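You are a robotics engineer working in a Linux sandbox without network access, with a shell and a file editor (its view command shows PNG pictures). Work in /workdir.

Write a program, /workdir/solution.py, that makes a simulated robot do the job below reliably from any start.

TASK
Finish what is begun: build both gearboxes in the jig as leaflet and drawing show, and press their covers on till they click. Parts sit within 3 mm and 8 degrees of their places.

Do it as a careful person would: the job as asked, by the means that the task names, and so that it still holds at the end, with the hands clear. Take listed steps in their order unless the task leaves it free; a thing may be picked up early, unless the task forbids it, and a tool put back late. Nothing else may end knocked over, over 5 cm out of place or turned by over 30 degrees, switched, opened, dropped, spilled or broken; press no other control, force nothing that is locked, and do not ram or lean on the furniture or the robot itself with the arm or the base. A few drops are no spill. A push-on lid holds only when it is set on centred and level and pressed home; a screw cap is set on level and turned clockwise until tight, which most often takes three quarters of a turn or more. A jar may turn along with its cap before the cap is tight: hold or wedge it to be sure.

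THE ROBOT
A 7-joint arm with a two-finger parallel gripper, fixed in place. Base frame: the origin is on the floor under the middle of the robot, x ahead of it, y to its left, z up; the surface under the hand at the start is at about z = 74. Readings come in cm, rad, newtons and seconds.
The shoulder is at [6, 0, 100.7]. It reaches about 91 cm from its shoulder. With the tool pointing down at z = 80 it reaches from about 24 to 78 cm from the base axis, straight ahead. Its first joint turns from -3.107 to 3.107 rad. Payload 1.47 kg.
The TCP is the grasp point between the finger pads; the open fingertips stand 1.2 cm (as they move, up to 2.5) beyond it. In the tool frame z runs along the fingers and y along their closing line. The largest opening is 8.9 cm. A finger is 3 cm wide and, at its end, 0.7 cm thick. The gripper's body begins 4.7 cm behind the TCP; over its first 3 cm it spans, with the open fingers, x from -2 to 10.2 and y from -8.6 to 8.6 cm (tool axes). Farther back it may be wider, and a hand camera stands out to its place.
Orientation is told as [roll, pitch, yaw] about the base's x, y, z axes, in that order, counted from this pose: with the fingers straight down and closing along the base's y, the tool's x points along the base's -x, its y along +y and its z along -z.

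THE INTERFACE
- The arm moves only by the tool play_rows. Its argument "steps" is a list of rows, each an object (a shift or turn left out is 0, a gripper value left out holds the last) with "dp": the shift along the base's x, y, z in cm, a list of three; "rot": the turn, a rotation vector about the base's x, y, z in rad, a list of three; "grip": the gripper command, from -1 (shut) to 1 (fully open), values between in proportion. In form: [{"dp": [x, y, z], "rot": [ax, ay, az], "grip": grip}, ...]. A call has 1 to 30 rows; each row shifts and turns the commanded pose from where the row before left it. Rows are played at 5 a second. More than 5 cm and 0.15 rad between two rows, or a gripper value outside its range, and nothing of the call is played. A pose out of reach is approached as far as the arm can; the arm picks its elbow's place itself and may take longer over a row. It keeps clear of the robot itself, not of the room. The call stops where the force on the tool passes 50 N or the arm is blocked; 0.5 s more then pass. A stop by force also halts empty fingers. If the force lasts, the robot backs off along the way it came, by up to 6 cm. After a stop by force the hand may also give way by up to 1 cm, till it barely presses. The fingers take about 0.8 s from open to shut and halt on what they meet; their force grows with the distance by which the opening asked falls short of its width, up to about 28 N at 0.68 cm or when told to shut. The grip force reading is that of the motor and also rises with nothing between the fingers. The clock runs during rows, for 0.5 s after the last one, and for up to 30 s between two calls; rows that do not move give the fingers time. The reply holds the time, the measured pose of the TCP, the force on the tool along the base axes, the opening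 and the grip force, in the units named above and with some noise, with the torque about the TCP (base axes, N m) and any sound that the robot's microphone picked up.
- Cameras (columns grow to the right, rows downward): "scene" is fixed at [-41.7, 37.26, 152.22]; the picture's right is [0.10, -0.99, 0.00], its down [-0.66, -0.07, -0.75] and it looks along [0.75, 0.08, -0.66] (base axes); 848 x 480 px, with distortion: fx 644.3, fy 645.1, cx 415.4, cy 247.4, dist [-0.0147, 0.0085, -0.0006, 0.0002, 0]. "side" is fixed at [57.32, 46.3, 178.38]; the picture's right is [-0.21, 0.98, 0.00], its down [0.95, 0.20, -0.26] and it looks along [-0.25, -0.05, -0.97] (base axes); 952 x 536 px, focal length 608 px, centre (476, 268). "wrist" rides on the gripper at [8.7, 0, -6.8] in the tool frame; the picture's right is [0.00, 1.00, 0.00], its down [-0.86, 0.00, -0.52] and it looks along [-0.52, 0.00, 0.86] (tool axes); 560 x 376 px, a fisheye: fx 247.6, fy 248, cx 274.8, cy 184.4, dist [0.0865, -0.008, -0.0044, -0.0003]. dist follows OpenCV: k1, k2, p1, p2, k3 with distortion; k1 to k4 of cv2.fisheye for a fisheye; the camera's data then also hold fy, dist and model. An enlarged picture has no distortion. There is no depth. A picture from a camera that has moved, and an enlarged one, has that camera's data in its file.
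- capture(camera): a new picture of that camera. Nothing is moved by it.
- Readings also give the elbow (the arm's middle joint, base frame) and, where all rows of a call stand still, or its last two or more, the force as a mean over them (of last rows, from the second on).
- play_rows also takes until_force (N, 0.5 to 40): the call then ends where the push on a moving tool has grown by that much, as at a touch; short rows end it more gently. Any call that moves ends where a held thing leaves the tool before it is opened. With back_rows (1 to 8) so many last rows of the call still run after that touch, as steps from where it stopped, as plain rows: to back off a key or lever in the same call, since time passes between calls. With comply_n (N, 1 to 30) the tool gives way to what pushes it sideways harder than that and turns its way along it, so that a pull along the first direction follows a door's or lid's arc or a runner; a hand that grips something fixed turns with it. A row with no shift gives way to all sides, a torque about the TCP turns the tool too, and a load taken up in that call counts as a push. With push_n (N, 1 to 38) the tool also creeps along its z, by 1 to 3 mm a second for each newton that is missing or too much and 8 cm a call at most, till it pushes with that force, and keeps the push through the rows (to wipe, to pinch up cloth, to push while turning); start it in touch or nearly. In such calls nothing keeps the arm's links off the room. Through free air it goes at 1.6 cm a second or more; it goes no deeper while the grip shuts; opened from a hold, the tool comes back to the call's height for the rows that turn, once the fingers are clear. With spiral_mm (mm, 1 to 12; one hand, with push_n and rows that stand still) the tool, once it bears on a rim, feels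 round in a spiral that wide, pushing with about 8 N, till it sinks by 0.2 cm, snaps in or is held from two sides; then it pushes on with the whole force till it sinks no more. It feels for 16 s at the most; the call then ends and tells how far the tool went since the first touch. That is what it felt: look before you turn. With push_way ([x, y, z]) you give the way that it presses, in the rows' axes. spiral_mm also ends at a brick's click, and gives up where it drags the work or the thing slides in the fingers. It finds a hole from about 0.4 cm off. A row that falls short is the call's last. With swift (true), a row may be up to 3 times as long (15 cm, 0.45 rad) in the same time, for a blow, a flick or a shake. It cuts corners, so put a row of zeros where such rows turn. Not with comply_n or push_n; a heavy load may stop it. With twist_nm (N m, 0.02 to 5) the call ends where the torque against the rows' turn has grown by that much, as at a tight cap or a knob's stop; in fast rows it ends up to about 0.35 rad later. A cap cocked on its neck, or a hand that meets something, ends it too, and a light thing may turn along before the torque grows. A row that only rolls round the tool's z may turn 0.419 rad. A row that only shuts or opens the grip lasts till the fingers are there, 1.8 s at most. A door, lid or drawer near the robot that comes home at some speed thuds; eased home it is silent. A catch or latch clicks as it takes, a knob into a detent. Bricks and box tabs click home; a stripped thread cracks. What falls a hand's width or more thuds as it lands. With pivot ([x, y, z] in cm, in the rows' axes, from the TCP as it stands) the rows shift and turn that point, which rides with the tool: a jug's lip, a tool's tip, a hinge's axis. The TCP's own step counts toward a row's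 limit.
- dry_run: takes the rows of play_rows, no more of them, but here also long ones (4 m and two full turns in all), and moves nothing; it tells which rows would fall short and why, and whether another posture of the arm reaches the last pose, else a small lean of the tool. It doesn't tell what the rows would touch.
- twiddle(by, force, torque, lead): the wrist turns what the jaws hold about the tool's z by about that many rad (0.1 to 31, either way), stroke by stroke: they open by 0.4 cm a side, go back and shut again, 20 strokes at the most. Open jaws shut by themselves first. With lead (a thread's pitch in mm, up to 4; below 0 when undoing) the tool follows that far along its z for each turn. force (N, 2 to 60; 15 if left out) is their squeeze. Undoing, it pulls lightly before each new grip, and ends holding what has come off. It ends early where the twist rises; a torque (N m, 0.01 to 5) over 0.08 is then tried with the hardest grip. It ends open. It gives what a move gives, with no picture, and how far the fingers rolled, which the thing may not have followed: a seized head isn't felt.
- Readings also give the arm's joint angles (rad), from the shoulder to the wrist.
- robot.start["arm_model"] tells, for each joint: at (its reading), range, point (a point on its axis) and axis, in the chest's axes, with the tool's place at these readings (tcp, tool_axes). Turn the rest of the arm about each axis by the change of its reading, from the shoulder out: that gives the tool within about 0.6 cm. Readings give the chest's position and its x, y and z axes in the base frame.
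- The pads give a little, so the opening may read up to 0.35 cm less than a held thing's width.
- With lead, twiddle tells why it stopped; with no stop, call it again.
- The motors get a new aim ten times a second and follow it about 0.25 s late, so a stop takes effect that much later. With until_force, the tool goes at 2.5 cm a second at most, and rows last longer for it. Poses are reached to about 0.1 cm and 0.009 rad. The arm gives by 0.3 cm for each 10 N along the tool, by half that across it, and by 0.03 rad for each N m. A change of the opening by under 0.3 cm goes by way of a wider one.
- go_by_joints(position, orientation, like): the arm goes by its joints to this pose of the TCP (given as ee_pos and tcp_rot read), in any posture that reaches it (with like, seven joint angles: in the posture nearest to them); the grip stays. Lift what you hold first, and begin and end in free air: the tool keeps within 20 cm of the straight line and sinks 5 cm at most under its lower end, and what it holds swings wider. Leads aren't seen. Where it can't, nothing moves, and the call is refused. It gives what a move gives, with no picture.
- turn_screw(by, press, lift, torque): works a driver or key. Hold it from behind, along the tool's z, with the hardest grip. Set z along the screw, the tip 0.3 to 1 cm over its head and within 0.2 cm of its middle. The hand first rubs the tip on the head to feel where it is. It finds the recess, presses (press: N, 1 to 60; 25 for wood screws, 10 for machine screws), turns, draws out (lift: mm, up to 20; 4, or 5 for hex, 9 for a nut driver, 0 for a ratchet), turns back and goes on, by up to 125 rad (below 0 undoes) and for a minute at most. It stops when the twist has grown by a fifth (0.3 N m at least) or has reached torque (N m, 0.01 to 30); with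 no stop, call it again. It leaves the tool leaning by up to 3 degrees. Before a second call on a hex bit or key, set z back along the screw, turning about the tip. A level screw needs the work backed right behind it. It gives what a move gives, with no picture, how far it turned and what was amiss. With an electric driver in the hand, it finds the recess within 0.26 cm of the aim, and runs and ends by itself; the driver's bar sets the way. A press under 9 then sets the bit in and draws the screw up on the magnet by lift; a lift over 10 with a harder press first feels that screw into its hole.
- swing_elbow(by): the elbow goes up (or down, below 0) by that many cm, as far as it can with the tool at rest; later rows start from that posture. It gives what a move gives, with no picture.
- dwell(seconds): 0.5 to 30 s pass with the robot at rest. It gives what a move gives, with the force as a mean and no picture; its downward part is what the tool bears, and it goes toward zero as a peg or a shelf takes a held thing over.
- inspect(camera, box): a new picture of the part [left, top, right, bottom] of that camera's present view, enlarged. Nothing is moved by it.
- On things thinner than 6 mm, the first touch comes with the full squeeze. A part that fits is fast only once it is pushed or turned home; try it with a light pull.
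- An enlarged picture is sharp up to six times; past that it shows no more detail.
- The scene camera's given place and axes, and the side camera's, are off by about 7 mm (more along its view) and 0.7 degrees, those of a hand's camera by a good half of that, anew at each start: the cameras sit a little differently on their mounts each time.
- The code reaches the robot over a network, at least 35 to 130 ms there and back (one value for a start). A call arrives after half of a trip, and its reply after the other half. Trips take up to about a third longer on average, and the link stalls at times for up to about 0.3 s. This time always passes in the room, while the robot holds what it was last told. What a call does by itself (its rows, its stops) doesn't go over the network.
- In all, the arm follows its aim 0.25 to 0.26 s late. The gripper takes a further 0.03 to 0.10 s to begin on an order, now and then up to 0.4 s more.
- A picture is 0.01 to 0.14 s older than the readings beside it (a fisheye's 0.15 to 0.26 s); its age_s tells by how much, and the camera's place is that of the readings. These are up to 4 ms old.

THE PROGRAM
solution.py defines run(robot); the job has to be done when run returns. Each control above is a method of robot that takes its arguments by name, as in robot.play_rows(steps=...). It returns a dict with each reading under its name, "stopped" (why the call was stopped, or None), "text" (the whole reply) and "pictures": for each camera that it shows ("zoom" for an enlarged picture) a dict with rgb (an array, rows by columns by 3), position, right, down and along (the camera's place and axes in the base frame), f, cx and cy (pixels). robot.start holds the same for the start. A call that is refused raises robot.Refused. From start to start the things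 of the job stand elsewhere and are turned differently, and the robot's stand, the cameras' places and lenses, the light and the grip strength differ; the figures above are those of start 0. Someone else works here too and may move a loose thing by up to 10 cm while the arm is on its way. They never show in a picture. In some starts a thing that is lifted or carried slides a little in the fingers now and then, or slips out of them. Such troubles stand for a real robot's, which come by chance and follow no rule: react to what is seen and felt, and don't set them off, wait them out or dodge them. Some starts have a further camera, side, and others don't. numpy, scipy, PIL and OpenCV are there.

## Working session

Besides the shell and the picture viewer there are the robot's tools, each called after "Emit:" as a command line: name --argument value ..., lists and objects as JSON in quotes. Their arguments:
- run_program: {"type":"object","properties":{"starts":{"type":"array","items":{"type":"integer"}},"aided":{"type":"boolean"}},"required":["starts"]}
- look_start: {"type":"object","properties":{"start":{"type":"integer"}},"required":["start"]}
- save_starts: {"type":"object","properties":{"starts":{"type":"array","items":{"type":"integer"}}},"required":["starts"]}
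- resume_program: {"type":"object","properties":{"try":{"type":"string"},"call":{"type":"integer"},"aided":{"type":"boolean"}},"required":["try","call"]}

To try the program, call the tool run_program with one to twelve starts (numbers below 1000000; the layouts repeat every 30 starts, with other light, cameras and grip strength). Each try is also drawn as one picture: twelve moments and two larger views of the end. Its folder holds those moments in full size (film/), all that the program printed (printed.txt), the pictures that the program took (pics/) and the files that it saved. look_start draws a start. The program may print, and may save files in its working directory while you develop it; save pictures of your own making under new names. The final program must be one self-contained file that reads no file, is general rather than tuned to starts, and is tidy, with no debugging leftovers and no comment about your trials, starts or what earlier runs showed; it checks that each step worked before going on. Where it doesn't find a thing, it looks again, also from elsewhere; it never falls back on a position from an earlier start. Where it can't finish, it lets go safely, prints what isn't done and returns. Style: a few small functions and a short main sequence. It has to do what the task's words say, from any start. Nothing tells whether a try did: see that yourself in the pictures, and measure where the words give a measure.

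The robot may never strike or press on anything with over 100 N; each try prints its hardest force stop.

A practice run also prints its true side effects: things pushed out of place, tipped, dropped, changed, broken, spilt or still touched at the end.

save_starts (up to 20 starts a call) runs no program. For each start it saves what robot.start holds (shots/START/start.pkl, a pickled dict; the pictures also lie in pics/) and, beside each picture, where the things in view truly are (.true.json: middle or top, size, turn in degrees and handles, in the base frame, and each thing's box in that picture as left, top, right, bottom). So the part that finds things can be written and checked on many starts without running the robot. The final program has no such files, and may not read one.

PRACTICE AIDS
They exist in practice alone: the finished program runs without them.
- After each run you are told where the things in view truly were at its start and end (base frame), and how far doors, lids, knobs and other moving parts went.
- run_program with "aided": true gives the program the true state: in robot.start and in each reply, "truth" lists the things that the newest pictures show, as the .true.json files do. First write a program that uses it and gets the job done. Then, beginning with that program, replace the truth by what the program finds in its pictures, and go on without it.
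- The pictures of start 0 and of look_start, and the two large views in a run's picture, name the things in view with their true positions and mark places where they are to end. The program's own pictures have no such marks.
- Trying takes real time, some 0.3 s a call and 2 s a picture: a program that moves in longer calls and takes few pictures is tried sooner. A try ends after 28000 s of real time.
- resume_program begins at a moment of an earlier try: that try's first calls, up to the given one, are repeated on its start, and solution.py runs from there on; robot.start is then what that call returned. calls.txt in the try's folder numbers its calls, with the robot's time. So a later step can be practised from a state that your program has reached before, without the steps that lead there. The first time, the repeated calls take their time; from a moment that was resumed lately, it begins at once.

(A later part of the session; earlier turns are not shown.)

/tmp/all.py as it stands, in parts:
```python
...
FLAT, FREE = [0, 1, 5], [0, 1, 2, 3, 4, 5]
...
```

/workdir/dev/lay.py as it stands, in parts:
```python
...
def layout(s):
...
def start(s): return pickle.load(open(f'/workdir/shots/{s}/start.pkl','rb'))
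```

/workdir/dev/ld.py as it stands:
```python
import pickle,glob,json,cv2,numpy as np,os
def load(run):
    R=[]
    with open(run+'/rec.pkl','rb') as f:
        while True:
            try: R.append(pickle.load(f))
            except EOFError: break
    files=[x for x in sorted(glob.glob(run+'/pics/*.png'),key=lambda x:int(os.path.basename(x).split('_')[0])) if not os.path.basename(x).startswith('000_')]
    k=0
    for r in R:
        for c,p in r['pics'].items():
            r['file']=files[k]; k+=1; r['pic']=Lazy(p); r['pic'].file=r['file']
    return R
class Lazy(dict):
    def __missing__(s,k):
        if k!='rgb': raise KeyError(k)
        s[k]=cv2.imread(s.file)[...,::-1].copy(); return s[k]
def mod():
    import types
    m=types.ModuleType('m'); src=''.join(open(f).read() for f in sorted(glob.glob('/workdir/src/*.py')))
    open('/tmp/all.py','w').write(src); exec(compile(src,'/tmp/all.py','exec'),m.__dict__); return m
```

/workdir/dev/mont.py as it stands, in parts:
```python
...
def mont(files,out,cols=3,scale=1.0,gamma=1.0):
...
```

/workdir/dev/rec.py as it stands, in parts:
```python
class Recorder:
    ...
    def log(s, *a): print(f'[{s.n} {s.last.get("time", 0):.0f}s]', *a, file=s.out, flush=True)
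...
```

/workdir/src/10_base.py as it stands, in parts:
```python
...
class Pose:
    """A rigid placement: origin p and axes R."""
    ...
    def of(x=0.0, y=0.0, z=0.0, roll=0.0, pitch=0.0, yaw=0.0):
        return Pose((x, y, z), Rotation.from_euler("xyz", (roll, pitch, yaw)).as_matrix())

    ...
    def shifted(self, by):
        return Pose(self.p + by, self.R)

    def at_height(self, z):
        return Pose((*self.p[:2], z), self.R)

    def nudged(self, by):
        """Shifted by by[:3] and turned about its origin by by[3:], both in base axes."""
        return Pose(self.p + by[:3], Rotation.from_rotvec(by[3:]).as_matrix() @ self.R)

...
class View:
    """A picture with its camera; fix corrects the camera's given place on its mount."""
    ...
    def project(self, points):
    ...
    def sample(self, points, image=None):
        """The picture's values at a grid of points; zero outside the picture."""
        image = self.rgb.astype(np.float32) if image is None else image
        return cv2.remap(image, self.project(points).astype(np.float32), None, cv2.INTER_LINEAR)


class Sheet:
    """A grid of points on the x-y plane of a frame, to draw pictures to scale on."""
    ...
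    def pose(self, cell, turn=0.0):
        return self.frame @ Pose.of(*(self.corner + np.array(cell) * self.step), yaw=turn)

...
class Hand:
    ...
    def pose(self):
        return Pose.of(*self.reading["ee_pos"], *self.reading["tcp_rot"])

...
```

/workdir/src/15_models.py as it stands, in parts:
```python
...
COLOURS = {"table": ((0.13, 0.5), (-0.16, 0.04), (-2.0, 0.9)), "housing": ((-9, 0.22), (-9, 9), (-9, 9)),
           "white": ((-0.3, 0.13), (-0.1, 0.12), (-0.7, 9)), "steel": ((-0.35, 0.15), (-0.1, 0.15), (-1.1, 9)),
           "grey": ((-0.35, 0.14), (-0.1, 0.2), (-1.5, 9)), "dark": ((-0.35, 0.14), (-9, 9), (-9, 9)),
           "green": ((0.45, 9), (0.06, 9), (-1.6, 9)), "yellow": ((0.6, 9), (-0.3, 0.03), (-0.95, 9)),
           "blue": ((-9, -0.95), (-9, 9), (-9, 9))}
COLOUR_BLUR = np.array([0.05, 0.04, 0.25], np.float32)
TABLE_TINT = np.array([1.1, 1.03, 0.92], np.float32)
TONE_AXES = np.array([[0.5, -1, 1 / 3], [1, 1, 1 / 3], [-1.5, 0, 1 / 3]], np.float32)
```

View /workdir/start0/pics/000_scene.png

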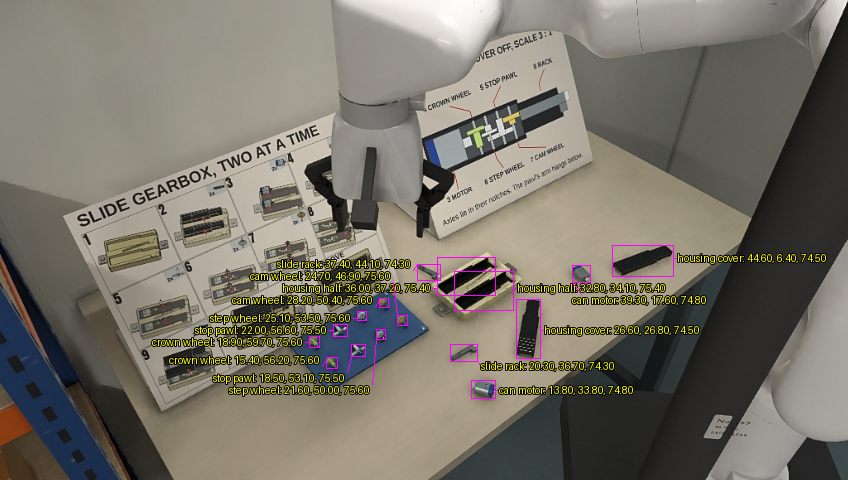

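```bash
cd /workdir && cat dev/lay.py && cat > /tmp/a.py <<'E'
import sys; sys.path.insert(0,'dev')
from ld import *; from mont import mont
ims=[]
for s in (2,13):
    R=load(f'runs/014_start{s}'); ims+=[r['file'] for r in R if 'file' in r and r['tag']=='over']
mont(ims,'v/a.jpg',4,.8)
E
python3 /tmp/a.py
```

```text
import pickle,json,numpy as np
def layout(s):
    T={}
    for c in ['scene','wrist','side']:
        for t in json.load(open(f'/workdir/shots/{s%30}/pics/000_{c}.true.json'))['things']:
            T[(t['name'],tuple(t['centre']))]=t
    T=list(T.values())
    H=[t for t in T if t['name']=='housing half']; J=np.mean([t['centre'] for t in H],0); yaw=H[0]['yaw']
    u=np.array([np.cos(np.radians(yaw)),np.sin(np.radians(yaw)),0]); v=np.cross([0,0,1],u)
    return T,J,yaw,u,v
def start(s): return pickle.load(open(f'/workdir/shots/{s}/start.pkl','rb'))
```

View /workdir/v/a.jpg

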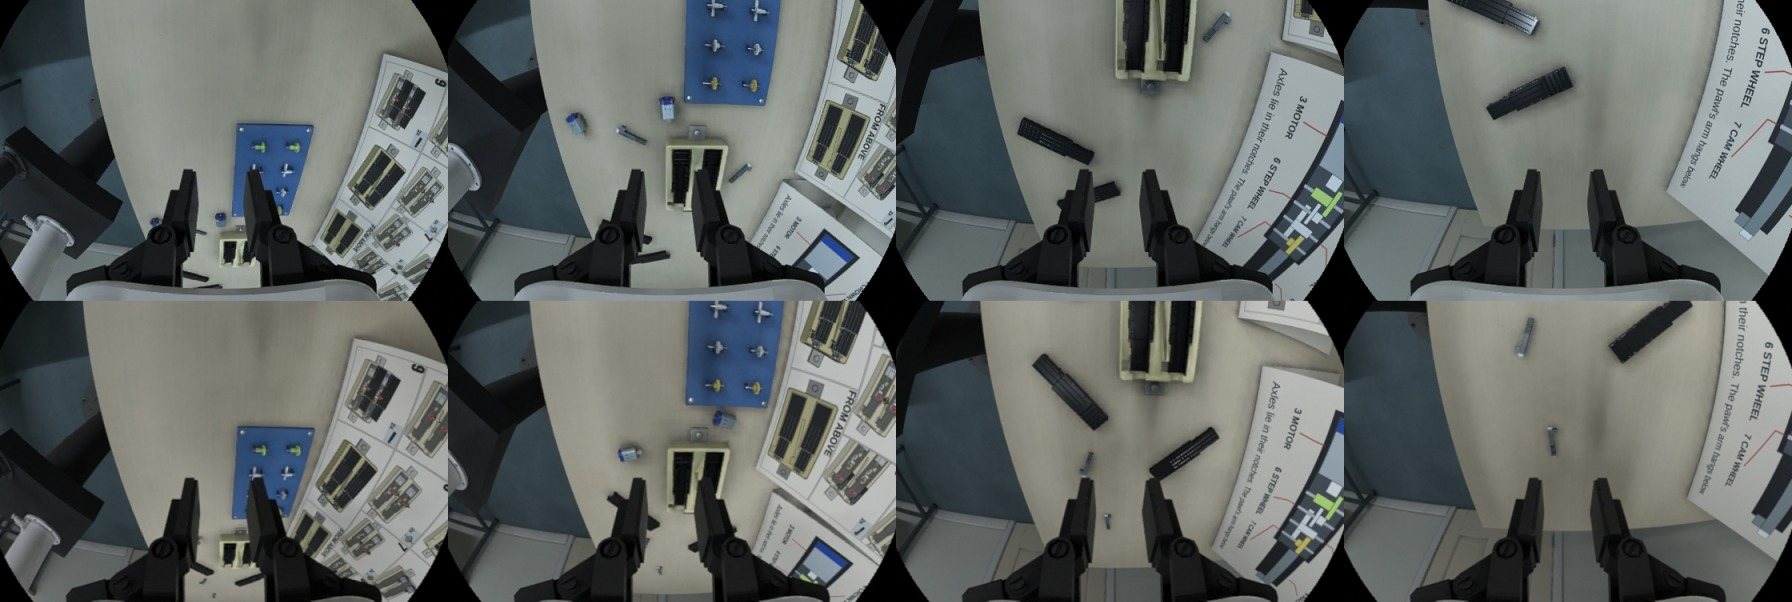

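```bash
cd /workdir && cat > /tmp/a.py <<'E'
import sys; sys.path.insert(0,'dev')
from ld import *; from mont import mont
R=load('runs/009_start9'); P=[r for r in R if 'file' in r]
for r in P: print(r['tag'],r['name'],r['pic']['rgb'].shape,np.round(r['pose'][0],1),round(r['pic']['f']))
mont([cv2.resize(cv2.imread(r['file']),(440,440)) for r in P if r['tag'] not in('cal','over','first')][:12],'v/a.jpg',4,1,.8)
E
python3 /tmp/a.py
```

```text
cal inspect (560, 560, 3) [28.9 58.9 88.9] 535
cal inspect (560, 560, 3) [29.2 58.2 82.9] 424
cal inspect (560, 560, 3) [25.4 58.  89. ] 454
cal inspect (560, 560, 3) [26.1 61.5 88.9] 542
cal inspect (560, 560, 3) [25.6 61.9 83. ] 419
over capture (376, 560, 3) [ 9.5 69.4 95.7] 248
over capture (376, 560, 3) [23.8 55.  95.7] 248
over capture (376, 560, 3) [38.1 40.9 95.5] 248
over capture (376, 560, 3) [52.1 26.9 95.6] 248
over capture (376, 560, 3) [62.7 16.2 95.4] 248
housing inspect (560, 560, 3) [46.7 40.5 81.7] 498
housing inspect (560, 560, 3) [43.6 43.6 82.6] 672
housing inspect (560, 560, 3) [43.5 37.3 81.6] 499
housing inspect (560, 560, 3) [40.5 40.2 82.6] 666
can motor inspect (560, 560, 3) [26.4 41.8 83.5] 1516
slide rack inspect (560, 560, 3) [60.8 19.8 83. ] 1198
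housing cover inspect (560, 560, 3) [33.8 33.5 83.2] 618
housing cover inspect (560, 560, 3) [50.2 24.9 83. ] 616
```

View /workdir/v/a.jpg

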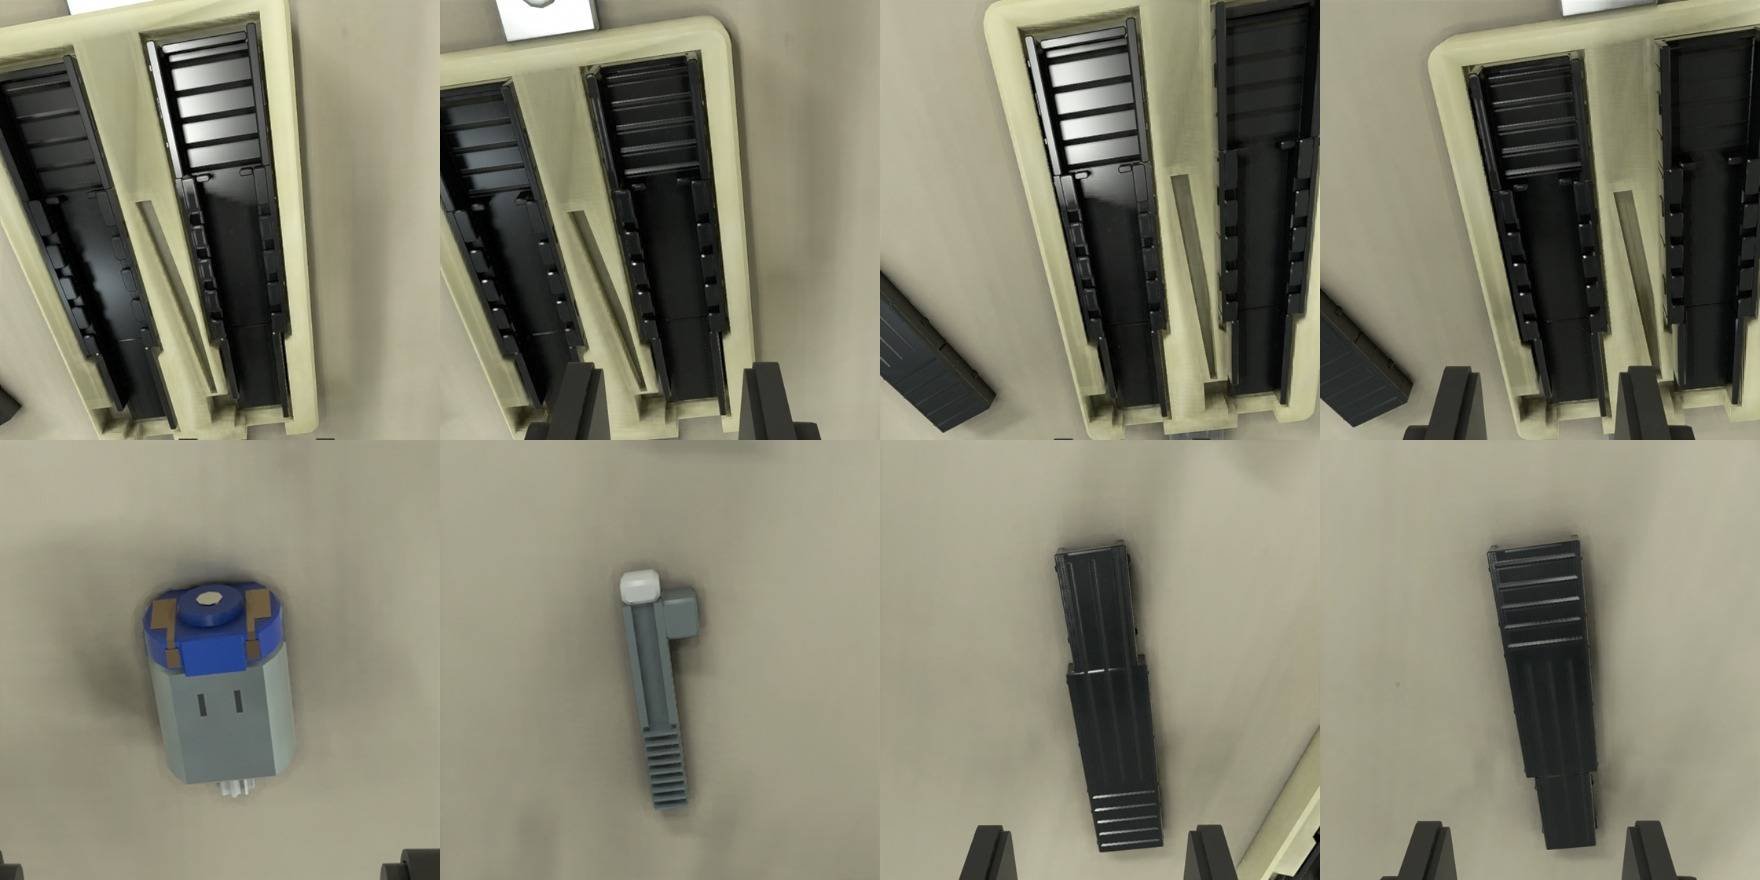

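```bash
cd /workdir
cat > src/30_fit.py <<'E'


# ---------------------------------------------------------------- matching shapes to pictures

class Sight:
    """A view drawn on a sheet, read as how well each cell matches a colour: -1 to 1, or 0 if unseen."""

    def __init__(self, view, sheet, table_colour):
        self.eye, self.sheet, self.maps = view.camera.p, sheet, {}
        rgb = view.sample(sheet.points)
        self.tones = np.log(rgb / table_colour * TABLE_TINT + 0.03) @ TONE_AXES
        rays = (sheet.points - self.eye) @ view.camera.R
        above_fingers = rays[..., 1] < 0.07 * rays[..., 2]
        self.seen = np.float32(above_fingers & ndimage.binary_erosion(rgb.any(2)))

    def __getitem__(self, colour):
        if colour not in self.maps:
            low, high = np.array(COLOURS[colour], np.float32).T
            margin = np.minimum(self.tones - low, high - self.tones) / COLOUR_BLUR
            self.maps[colour] = np.clip(margin.min(2), -1, 1) * self.seen
        return self.maps[colour]

    def draw(self, shape, pose, border=0):
        """A window on the sheet and, in it, the number (from 1) of the piece that each cell shows."""
        rays = pose(shape.corners) - self.eye
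        cells = self.sheet.cells(self.eye + rays * (self.sheet.frame.p[2] - self.eye[2]) / rays[:, 2:])
        size = np.array(self.seen.shape[::-1])
        low = np.clip(cells.min(0) - border, 0, size - 1).astype(int)
        high = np.clip(cells.max(0) + border + 2, low + 1, size).astype(int)
        labels = np.zeros((high - low)[::-1], np.uint8)
        pieces = np.split(((cells - low) * 16).astype(np.int32), shape.splits)
        for piece in np.argsort(-np.linalg.norm(pose(shape.middles) - self.eye, axis=1)):
            cv2.fillConvexPoly(labels, cv2.convexHull(pieces[piece]), int(piece) + 1, cv2.LINE_8, 4)
        return np.s_[low[1]:high[1], low[0]:high[0]], labels

    def ignore(self, shape, pose):
        window, labels = self.draw(shape, pose, 3)
        self.seen[window][ndimage.binary_dilation(labels, iterations=2)] = 0
        self.maps = {}

    def match(self, shape, pose):
        """The summed match of the cells that the shape covers at this pose."""
        window, labels = self.draw(shape, pose)
        return sum(self[colour][window][labels == piece].sum() for piece, colour in enumerate(shape.colours, 1))

    def scan(self, shape, pose):
        """The pose, shifted to where on the sheet the shape matches best."""
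        (rows, columns), labels = self.draw(shape, pose)
        colours = np.array(["", *shape.colours])[labels]
        answer = sum(cv2.filter2D(self[colour], -1, np.float32(colours == colour), borderType=cv2.BORDER_CONSTANT)
                     for colour in set(shape.colours))
        middle = [(span.start + span.stop) // 2 for span in (columns, rows)]
        return pose.shifted(self.sheet.pose(cv2.minMaxLoc(answer)[3]).p - self.sheet.pose(middle).p)


def likeness(sights, shape, pose):
    """About 1 if the colours are right all over the shape and stop at its outline."""
    sums = np.zeros(4)
    for sight in sights:
        window, labels = sight.draw(shape, pose, 8)
        rim = ndimage.binary_dilation(labels, iterations=6) & ~ndimage.binary_dilation(labels, iterations=3)
        sums += (sight.match(shape, pose), sight.seen[window][labels > 0].sum(),
                 sight[shape.colours[0]][window][rim].sum(), sight.seen[window][rim].sum())
    return min(sums[0] / (sums[1] + 30), 0.3 - sums[2] / (sums[3] + 30))


def fit(sights, shape, pose, freedoms, reach, trials):
    """The match and the pose nearby at which the shape matches the sights best."""
    scale = np.eye(6)[freedoms] * np.r_[1, 1, 1, [1 / shape.radius] * 3]

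    def misfit(x):
        return -sum(sight.match(shape, pose.nudged(x @ scale)) for sight in sights)

    simplex = np.vstack([np.zeros(len(scale)), reach * np.eye(len(scale))])
    result = minimize(misfit, simplex[0], method="Nelder-Mead",
                      options=dict(initial_simplex=simplex, maxfev=trials, xatol=0.004, fatol=np.inf))
    return -result.fun, pose.nudged(result.x @ scale)


def best_fit(sights, shape, guesses, freedoms=FLAT):
    """Fits ever fewer of the guesses ever more finely."""
    fits = [(sum(sight.match(shape, pose) for sight in sights), pose) for pose in guesses]
    for keep, reach, trials in ((len(freedoms) ** 2, 0.3, 15), (4, -0.2, 40), (1, 0.1, 60), (1, -0.05, 60)):
        fits = sorted(fits, key=lambda pair: -pair[0])[:keep]
        fits = [fit(sights, shape, pose, freedoms, reach, trials * len(freedoms)) for _, pose in fits]
    return fits[0][1]
E
python3 - <<'E'
import re
p='/workdir/src/15_models.py'; s=open(p).read()
s+='\nFLAT, FREE = [0, 1, 5], [0, 1, 2, 3, 4, 5]\n'
open(p,'w').write(s)
E
cat > dev/ov.py <<'E'
import cv2,numpy as np
def overlay(m,view,shape,pose,scale=1,crop=None,img=None,col=(0,0,255)):
    im=view.rgb[...,::-1].copy() if img is None else img
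    if scale!=1 and img is None: im=cv2.resize(im,None,fx=scale,fy=scale,interpolation=cv2.INTER_CUBIC)
    for v in np.split(shape.corners,shape.splits):
        p=(view.project(pose(v))+.5)*scale-.5
        cv2.polylines(im,[cv2.convexHull((p*16).astype(np.int32))],True,col,1,cv2.LINE_AA,4)
    if crop:
        c=(view.project(pose.p)+.5)*scale; im=cv2.getRectSubPix(im,(crop,crop),(float(round(c[0])),float(round(c[1]))))
    return im
def cal(m,run):
    import pickle; a=pickle.load(open(run+'/cal.pkl','rb')); return m.Pose(a[0],a[1]),m.Pose(a[2],a[3])
def tablecol(m,view,tray):
    sh=m.Sheet(tray@m.Pose.of(0,-11),(20,8),.2); px=view.sample(sh.points).reshape(-1,3); return np.median(px[px.sum(1)>0],0)
E
cat > dev/t_fit1.py <<'E'
import sys,time; sys.path.insert(0,'dev')
from ld import *; from mont import mont; from ov import *; from lay import *
np.set_printoptions(precision=2,suppress=True,linewidth=200)
m=mod(); ims=[]; SH={'crown wheel':m.CROWN,'stop pawl':m.PAWL,'step wheel':m.STEP,'cam wheel':m.CAM}
for s in map(int,sys.argv[1:]):
    run=f'runs/014_start{s}'; R=load(run); fix,tray=cal(m,run); P=[r for r in R if 'file' in r]
    ref=tablecol(m,m.View([r for r in P if r['tag']=='over'][1]['pic'],fix),tray)
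    D=[r for r in P if r['tag'].startswith('drop')]
    for i in range(0,len(D),3):
        name=D[i]['tag'][5:]; t0=time.time(); sh=SH[name]
        c=m.Pose.of(*D[i]['pose'][0],*D[i]['pose'][1])((-8.7,0,-5.5))
        t=min([t for t in D[i]['reply']['truth'] if t['name']==name],key=lambda t:np.linalg.norm(t['centre']-c))
        sheet=m.Sheet(m.Pose((c[0]+.3,c[1]-.2,75)),(6,6),.03); V=[m.View(r['pic'],fix) for r in D[i:i+3]]
        S=[m.Sight(v,sheet,ref) for v in V]
        turns=[m.Pose.of(roll=r,yaw=y)@m.Pose.of(pitch=p) for y in np.radians(range(0,360,20)) for r in np.radians(range(-60,61,20)) for p in np.radians(range(0,360,30) if name=='stop pawl' else [0])]
        G=[S[0].scan(sh,tn.shifted(sheet.frame.p)) for tn in turns]; t1=time.time()
        G=[g.at_height(z) for g in G for z in (74.5,75,75.5,76,76.5)]
        p=m.best_fit(S,sh,G,m.FREE); q=m.likeness(S,sh,p)
        ax=p.R[:,1]
        print(s,name,round(q,2),p.p-t['centre'],'tilt',round(np.degrees(np.arccos(ax[2]))),t['tilt'],'up',p.R[2,2].round(2),round(t1-t0,1),round(time.time()-t0,1))
        ims.append(overlay(m,V[2],sh,p,1,300))
mont(ims,'v/a.jpg',8,.75,0.8)
E
python3 dev/t_fit1.py 2 13 19 4
```

```text
2 crown wheel 0.79 [-0.04  0.09  0.01] tilt 139 140 up 0.63 1.4 9.5
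2 crown wheel 0.66 [-0.02 -0.01 -0.03] tilt 69 68 up 0.88 2.0 10.3
2 stop pawl 0.74 [-0.08  0.1   0.13] tilt 91 90 up 0.99 20.2 40.5
2 stop pawl 0.57 [-1.4  -2.12  0.24] tilt 116 90 up 0.48 20.1 41.9
2 step wheel 0.11 [-2.37 -2.74 -7.02] tilt 45 90 up -0.19 1.5 8.8
2 step wheel 0.66 [-0.06  0.05  0.01] tilt 62 62 up 0.86 1.2 10.5
2 cam wheel 0.7 [-0.05  0.    0.  ] tilt 132 135 up 0.69 2.0 9.8
2 cam wheel 0.5 [-0.03  0.12 -0.01] tilt 66 65 up 0.9 1.6 9.3
13 crown wheel 0.76 [-0.01  0.04  0.04] tilt 69 68 up 0.92 1.9 12.0
13 crown wheel 0.72 [-0.06 -0.03  0.02] tilt 69 68 up 0.92 2.0 9.4
13 stop pawl 0.7 [-0.08  0.05  0.18] tilt 86 85 up 0.94 21.2 39.3
13 stop pawl 0.65 [-0.04  0.08 -0.16] tilt 91 90 up -0.93 17.7 37.8
13 step wheel 0.57 [-0.06 -0.03  0.03] tilt 89 90 up 1.0 1.6 8.1
13 step wheel 0.66 [-0.1   0.05  0.03] tilt 118 118 up 0.75 2.0 10.5
13 cam wheel 0.62 [-0.06  0.02 -0.01] tilt 131 135 up 0.75 2.1 9.8
13 cam wheel 0.55 [-0.09  0.07 -0.02] tilt 67 65 up 0.92 1.6 10.2
19 crown wheel 0.7 [0.   0.01 0.02] tilt 69 68 up 0.85 1.6 10.9
19 crown wheel 0.71 [-0.   -0.08  0.08] tilt 48 46 up 0.75 1.4 8.9
19 stop pawl 0.66 [ 0.06 -0.02  0.17] tilt 112 108 up 0.93 21.5 43.9
19 stop pawl 0.73 [-0.08 -0.07  0.19] tilt 110 108 up 0.94 19.0 39.1
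19 step wheel 0.53 [-0.   -0.01  0.08] tilt 117 118 up 0.89 1.6 10.8
19 step wheel 0.54 [ 0.   -0.01  0.04] tilt 117 118 up 0.88 1.8 9.0
19 cam wheel 0.57 [-0.03 -0.06  0.08] tilt 92 90 up 0.92 1.5 7.3
19 cam wheel 0.57 [0.03 0.   0.01] tilt 69 65 up 0.86 1.7 9.8
4 crown wheel 0.68 [-0.06  0.09  0.03] tilt 68 68 up 0.93 1.4 8.9
4 crown wheel 0.82 [-0.01  0.09  0.05] tilt 139 140 up 0.59 1.4 8.2
4 stop pawl 0.75 [-0.01  0.04  0.16] tilt 109 108 up 0.94 18.6 38.3
4 stop pawl 0.69 [-0.03  0.07  0.18] tilt 107 108 up 0.95 18.7 38.5
4 step wheel 0.69 [-0.08  0.07  0.04] tilt 116 118 up 0.87 2.4 11.8
4 step wheel 0.69 [-0.07  0.1   0.06] tilt 118 118 up 0.88 1.4 9.0
4 cam wheel 0.58 [-0.06  0.06 -0.05] tilt 66 65 up 0.91 1.8 10.8
4 cam wheel 0.41 [-0.06  0.02  0.04] tilt 90 90 up 0.98 1.7 7.8
```

View /workdir/v/a.jpg

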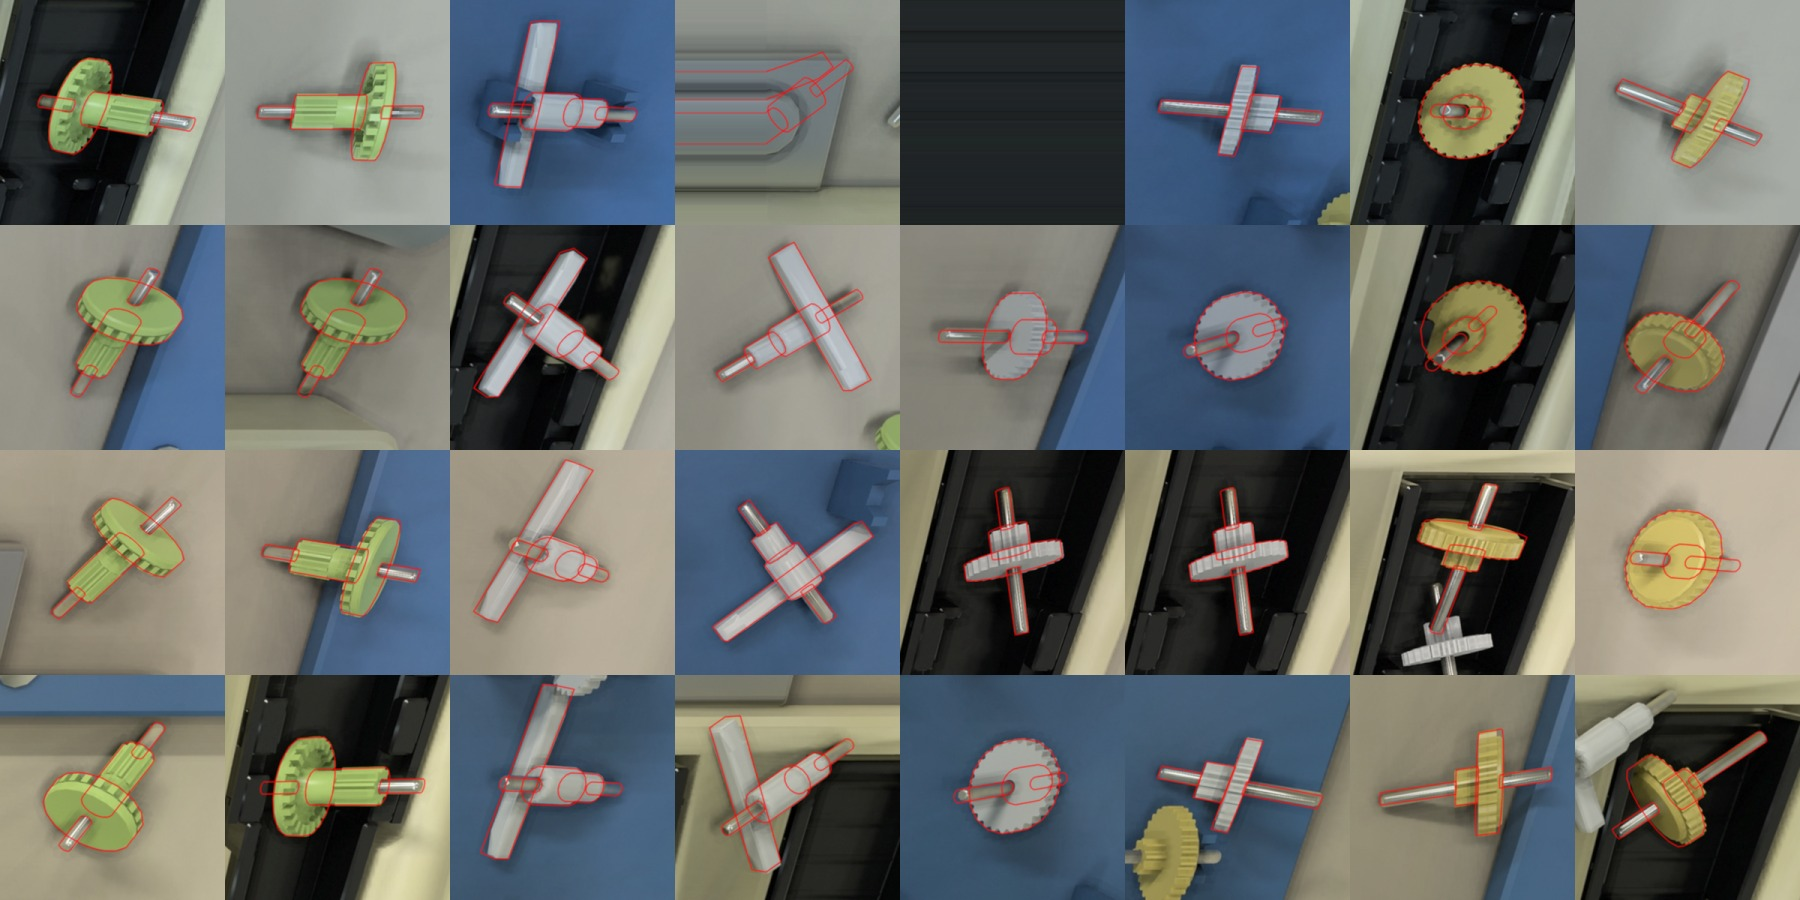

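```bash
cd /workdir && cat > /tmp/a.py <<'E'
import sys; sys.path.insert(0,'dev')
from ld import *; from mont import mont; from ov import *
m=mod(); ims=[]
run='runs/014_start2'; R=load(run); fix,tray=cal(m,run); P=[r for r in R if 'file' in r]
jig=tray@m.Pose.of(21.36,-3.44)
O=[m.View(r['pic'],fix) for r in P if r['tag']=='over']
def grid(v,frame,size,step,g=1):
    sh=m.Sheet(frame,size,step); im=np.clip(v.sample(sh.points),0,255).astype(np.uint8)[...,::-1].copy()
    for x in np.arange(-20,20,g):
        c=sh.cells(frame([[x,-20,0],[x,20,0],[-20,x,0],[20,x,0]])).round().astype(int); col=(0,0,255) if abs(x)<1e-6 else (255,0,255)
        o=im.copy(); cv2.line(o,tuple(map(int,c[0])),tuple(map(int,c[1])),col); cv2.line(o,tuple(map(int,c[2])),tuple(map(int,c[3])),col); im=cv2.addWeighted(im,.6,o,.4,0)
    return im[::-1]
for z in (2,.2):
    for v in O[1:3]: ims.append(grid(v,jig@m.Pose.of(0,0,z),(22,12),.025))
mont(ims,'v/a.jpg',2,1,.8)
E
python3 /tmp/a.py
```

```text
(no output)
```

View /workdir/v/a.jpg

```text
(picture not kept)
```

```bash
cd /workdir && ls src && python3 - <<'E'
import sys; sys.path.insert(0,'dev')
from lay import *
import numpy as np
P=np.array([start(s)['chest position'] for s in range(30)]); print(P.min(0),P.max(0))
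print([k for k in start(0)])
for s in range(30):
    T,J,yaw,u,v=layout(s)
    tr=J-21.38*u+3.54*v
    print(s,np.round(J[:2],1),yaw,np.round(start(s)['ee_pos']),len(T),'r stations',[round(float(np.hypot(*(tr+x*u-8*v)[:2]-[6,0]))) for x in (-10,10,30,50)])
E
```

```text
10_base.py
15_models.py
20_calibrate.py
30_fit.py
[-1.0000e-02 -2.0000e-02  1.0068e+02] [2.0000e-02 2.0000e-02 1.0072e+02]
['stopped', 'text', 'time', 'ee_pos', 'tcp_rot', 'ft_force', 'moment', 'grip_width', 'grip_force', 'joint angles', 'elbow', 'chest position', 'chest axes', 'pictures', 'arm_model']
0 [34.4 35.7] -45.0 [ 17.  48. 102.] 16 r stations [55, 44, 41, 47]
1 [48.6 21.6] -45.0 [ 36.  12. 109.] 16 r stations [44, 41, 47, 60]
2 [41.4 35.7] -45.0 [ 44.  23. 101.] 16 r stations [56, 47, 47, 54]
3 [44.6 -9.1] -90.0 [ 43.  15. 104.] 16 r stations [41, 34, 38, 51]
4 [44.6 -9.1] -90.0 [48. 24. 99.] 16 r stations [41, 34, 38, 51]
5 [45. 25.] -45.0 [ 32.  38. 108.] 16 r stations [46, 41, 45, 56]
6 [55.6 28.6] -45.0 [ 41.  -1. 109.] 16 r stations [53, 51, 56, 67]
7 [55.6 28.6] -45.0 [ 39.   5. 108.] 16 r stations [54, 51, 56, 67]
8 [41.4 28.6] -45.0 [  3.  40. 108.] 16 r stations [49, 41, 43, 53]
9 [41.4 42.8] -45.0 [ 2. 43. 99.] 16 r stations [63, 53, 51, 56]
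10 [38.  32.2] -45.0 [ 24.  42. 106.] 16 r stations [52, 42, 42, 50]
11 [41.4 28.6] -45.0 [ 24.  44. 108.] 16 r stations [49, 41, 43, 53]
12 [48.6 28.6] -45.0 [ 31.  43. 106.] 16 r stations [51, 46, 49, 60]
13 [45.  39.2] -45.0 [ 45.  21. 107.] 16 r stations [60, 52, 52, 58]
14 [44.6 -4.1] -90.0 [ 43.  28. 103.] 16 r stations [44, 35, 36, 47]
15 [52.  32.2] -45.0 [16. 38. 99.] 16 r stations [55, 51, 54, 64]
16 [55.6 28.6] -45.0 [ 16.  38. 101.] 16 r stations [53, 51, 56, 67]
17 [41.4 42.8] -45.0 [ 41.   1. 109.] 16 r stations [63, 53, 51, 56]
18 [41.4 28.6] -45.0 [ 31.  32. 101.] 16 r stations [49, 41, 43, 53]
19 [38.  39.2] -45.0 [ 22.  33. 102.] 16 r stations [59, 49, 46, 52]
20 [ 44.6 -19.1] -90.0 [ 20. -34. 102.] 16 r stations [36, 35, 44, 59]
21 [52.  39.2] -45.0 [  7.  40. 101.] 16 r stations [62, 56, 57, 65]
22 [41.4 42.8] -45.0 [ 15.  41. 106.] 16 r stations [63, 53, 51, 56]
23 [38.  32.2] -45.0 [ 16.  32. 101.] 16 r stations [52, 42, 42, 50]
24 [55.6 28.6] -45.0 [46. -5. 99.] 16 r stations [53, 51, 56, 67]
25 [44.6 -4.1] -90.0 [ 43. -16. 103.] 16 r stations [44, 35, 36, 47]
26 [48.6 28.6] -45.0 [ 12.  43. 108.] 16 r stations [51, 46, 49, 60]
27 [45.  39.2] -45.0 [  6.  53. 104.] 16 r stations [60, 52, 52, 58]
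28 [45.  32.2] -45.0 [ 23.  30. 102.] 16 r stations [53, 46, 48, 57]
29 [48.6 35.7] -45.0 [36. 14. 99.] 16 r stations [57, 51, 53, 61]
```

```bash
cd /workdir && cat > /tmp/a.py <<'E'
import sys; sys.path.insert(0,'dev')
from ld import *; from mont import mont; from ov import *
m=mod(); ims=[]
run='runs/014_start13'; R=load(run); fix,tray=cal(m,run); P=[r for r in R if 'file' in r]
for r in [r for r in P if r['tag'] in('fork step wheel','fork stop pawl')]: ims.append(cv2.imread(r['file']))
mont(ims,'v/a.jpg',3,.9,.6)
E
python3 /tmp/a.py
```

```text
(no output)
```

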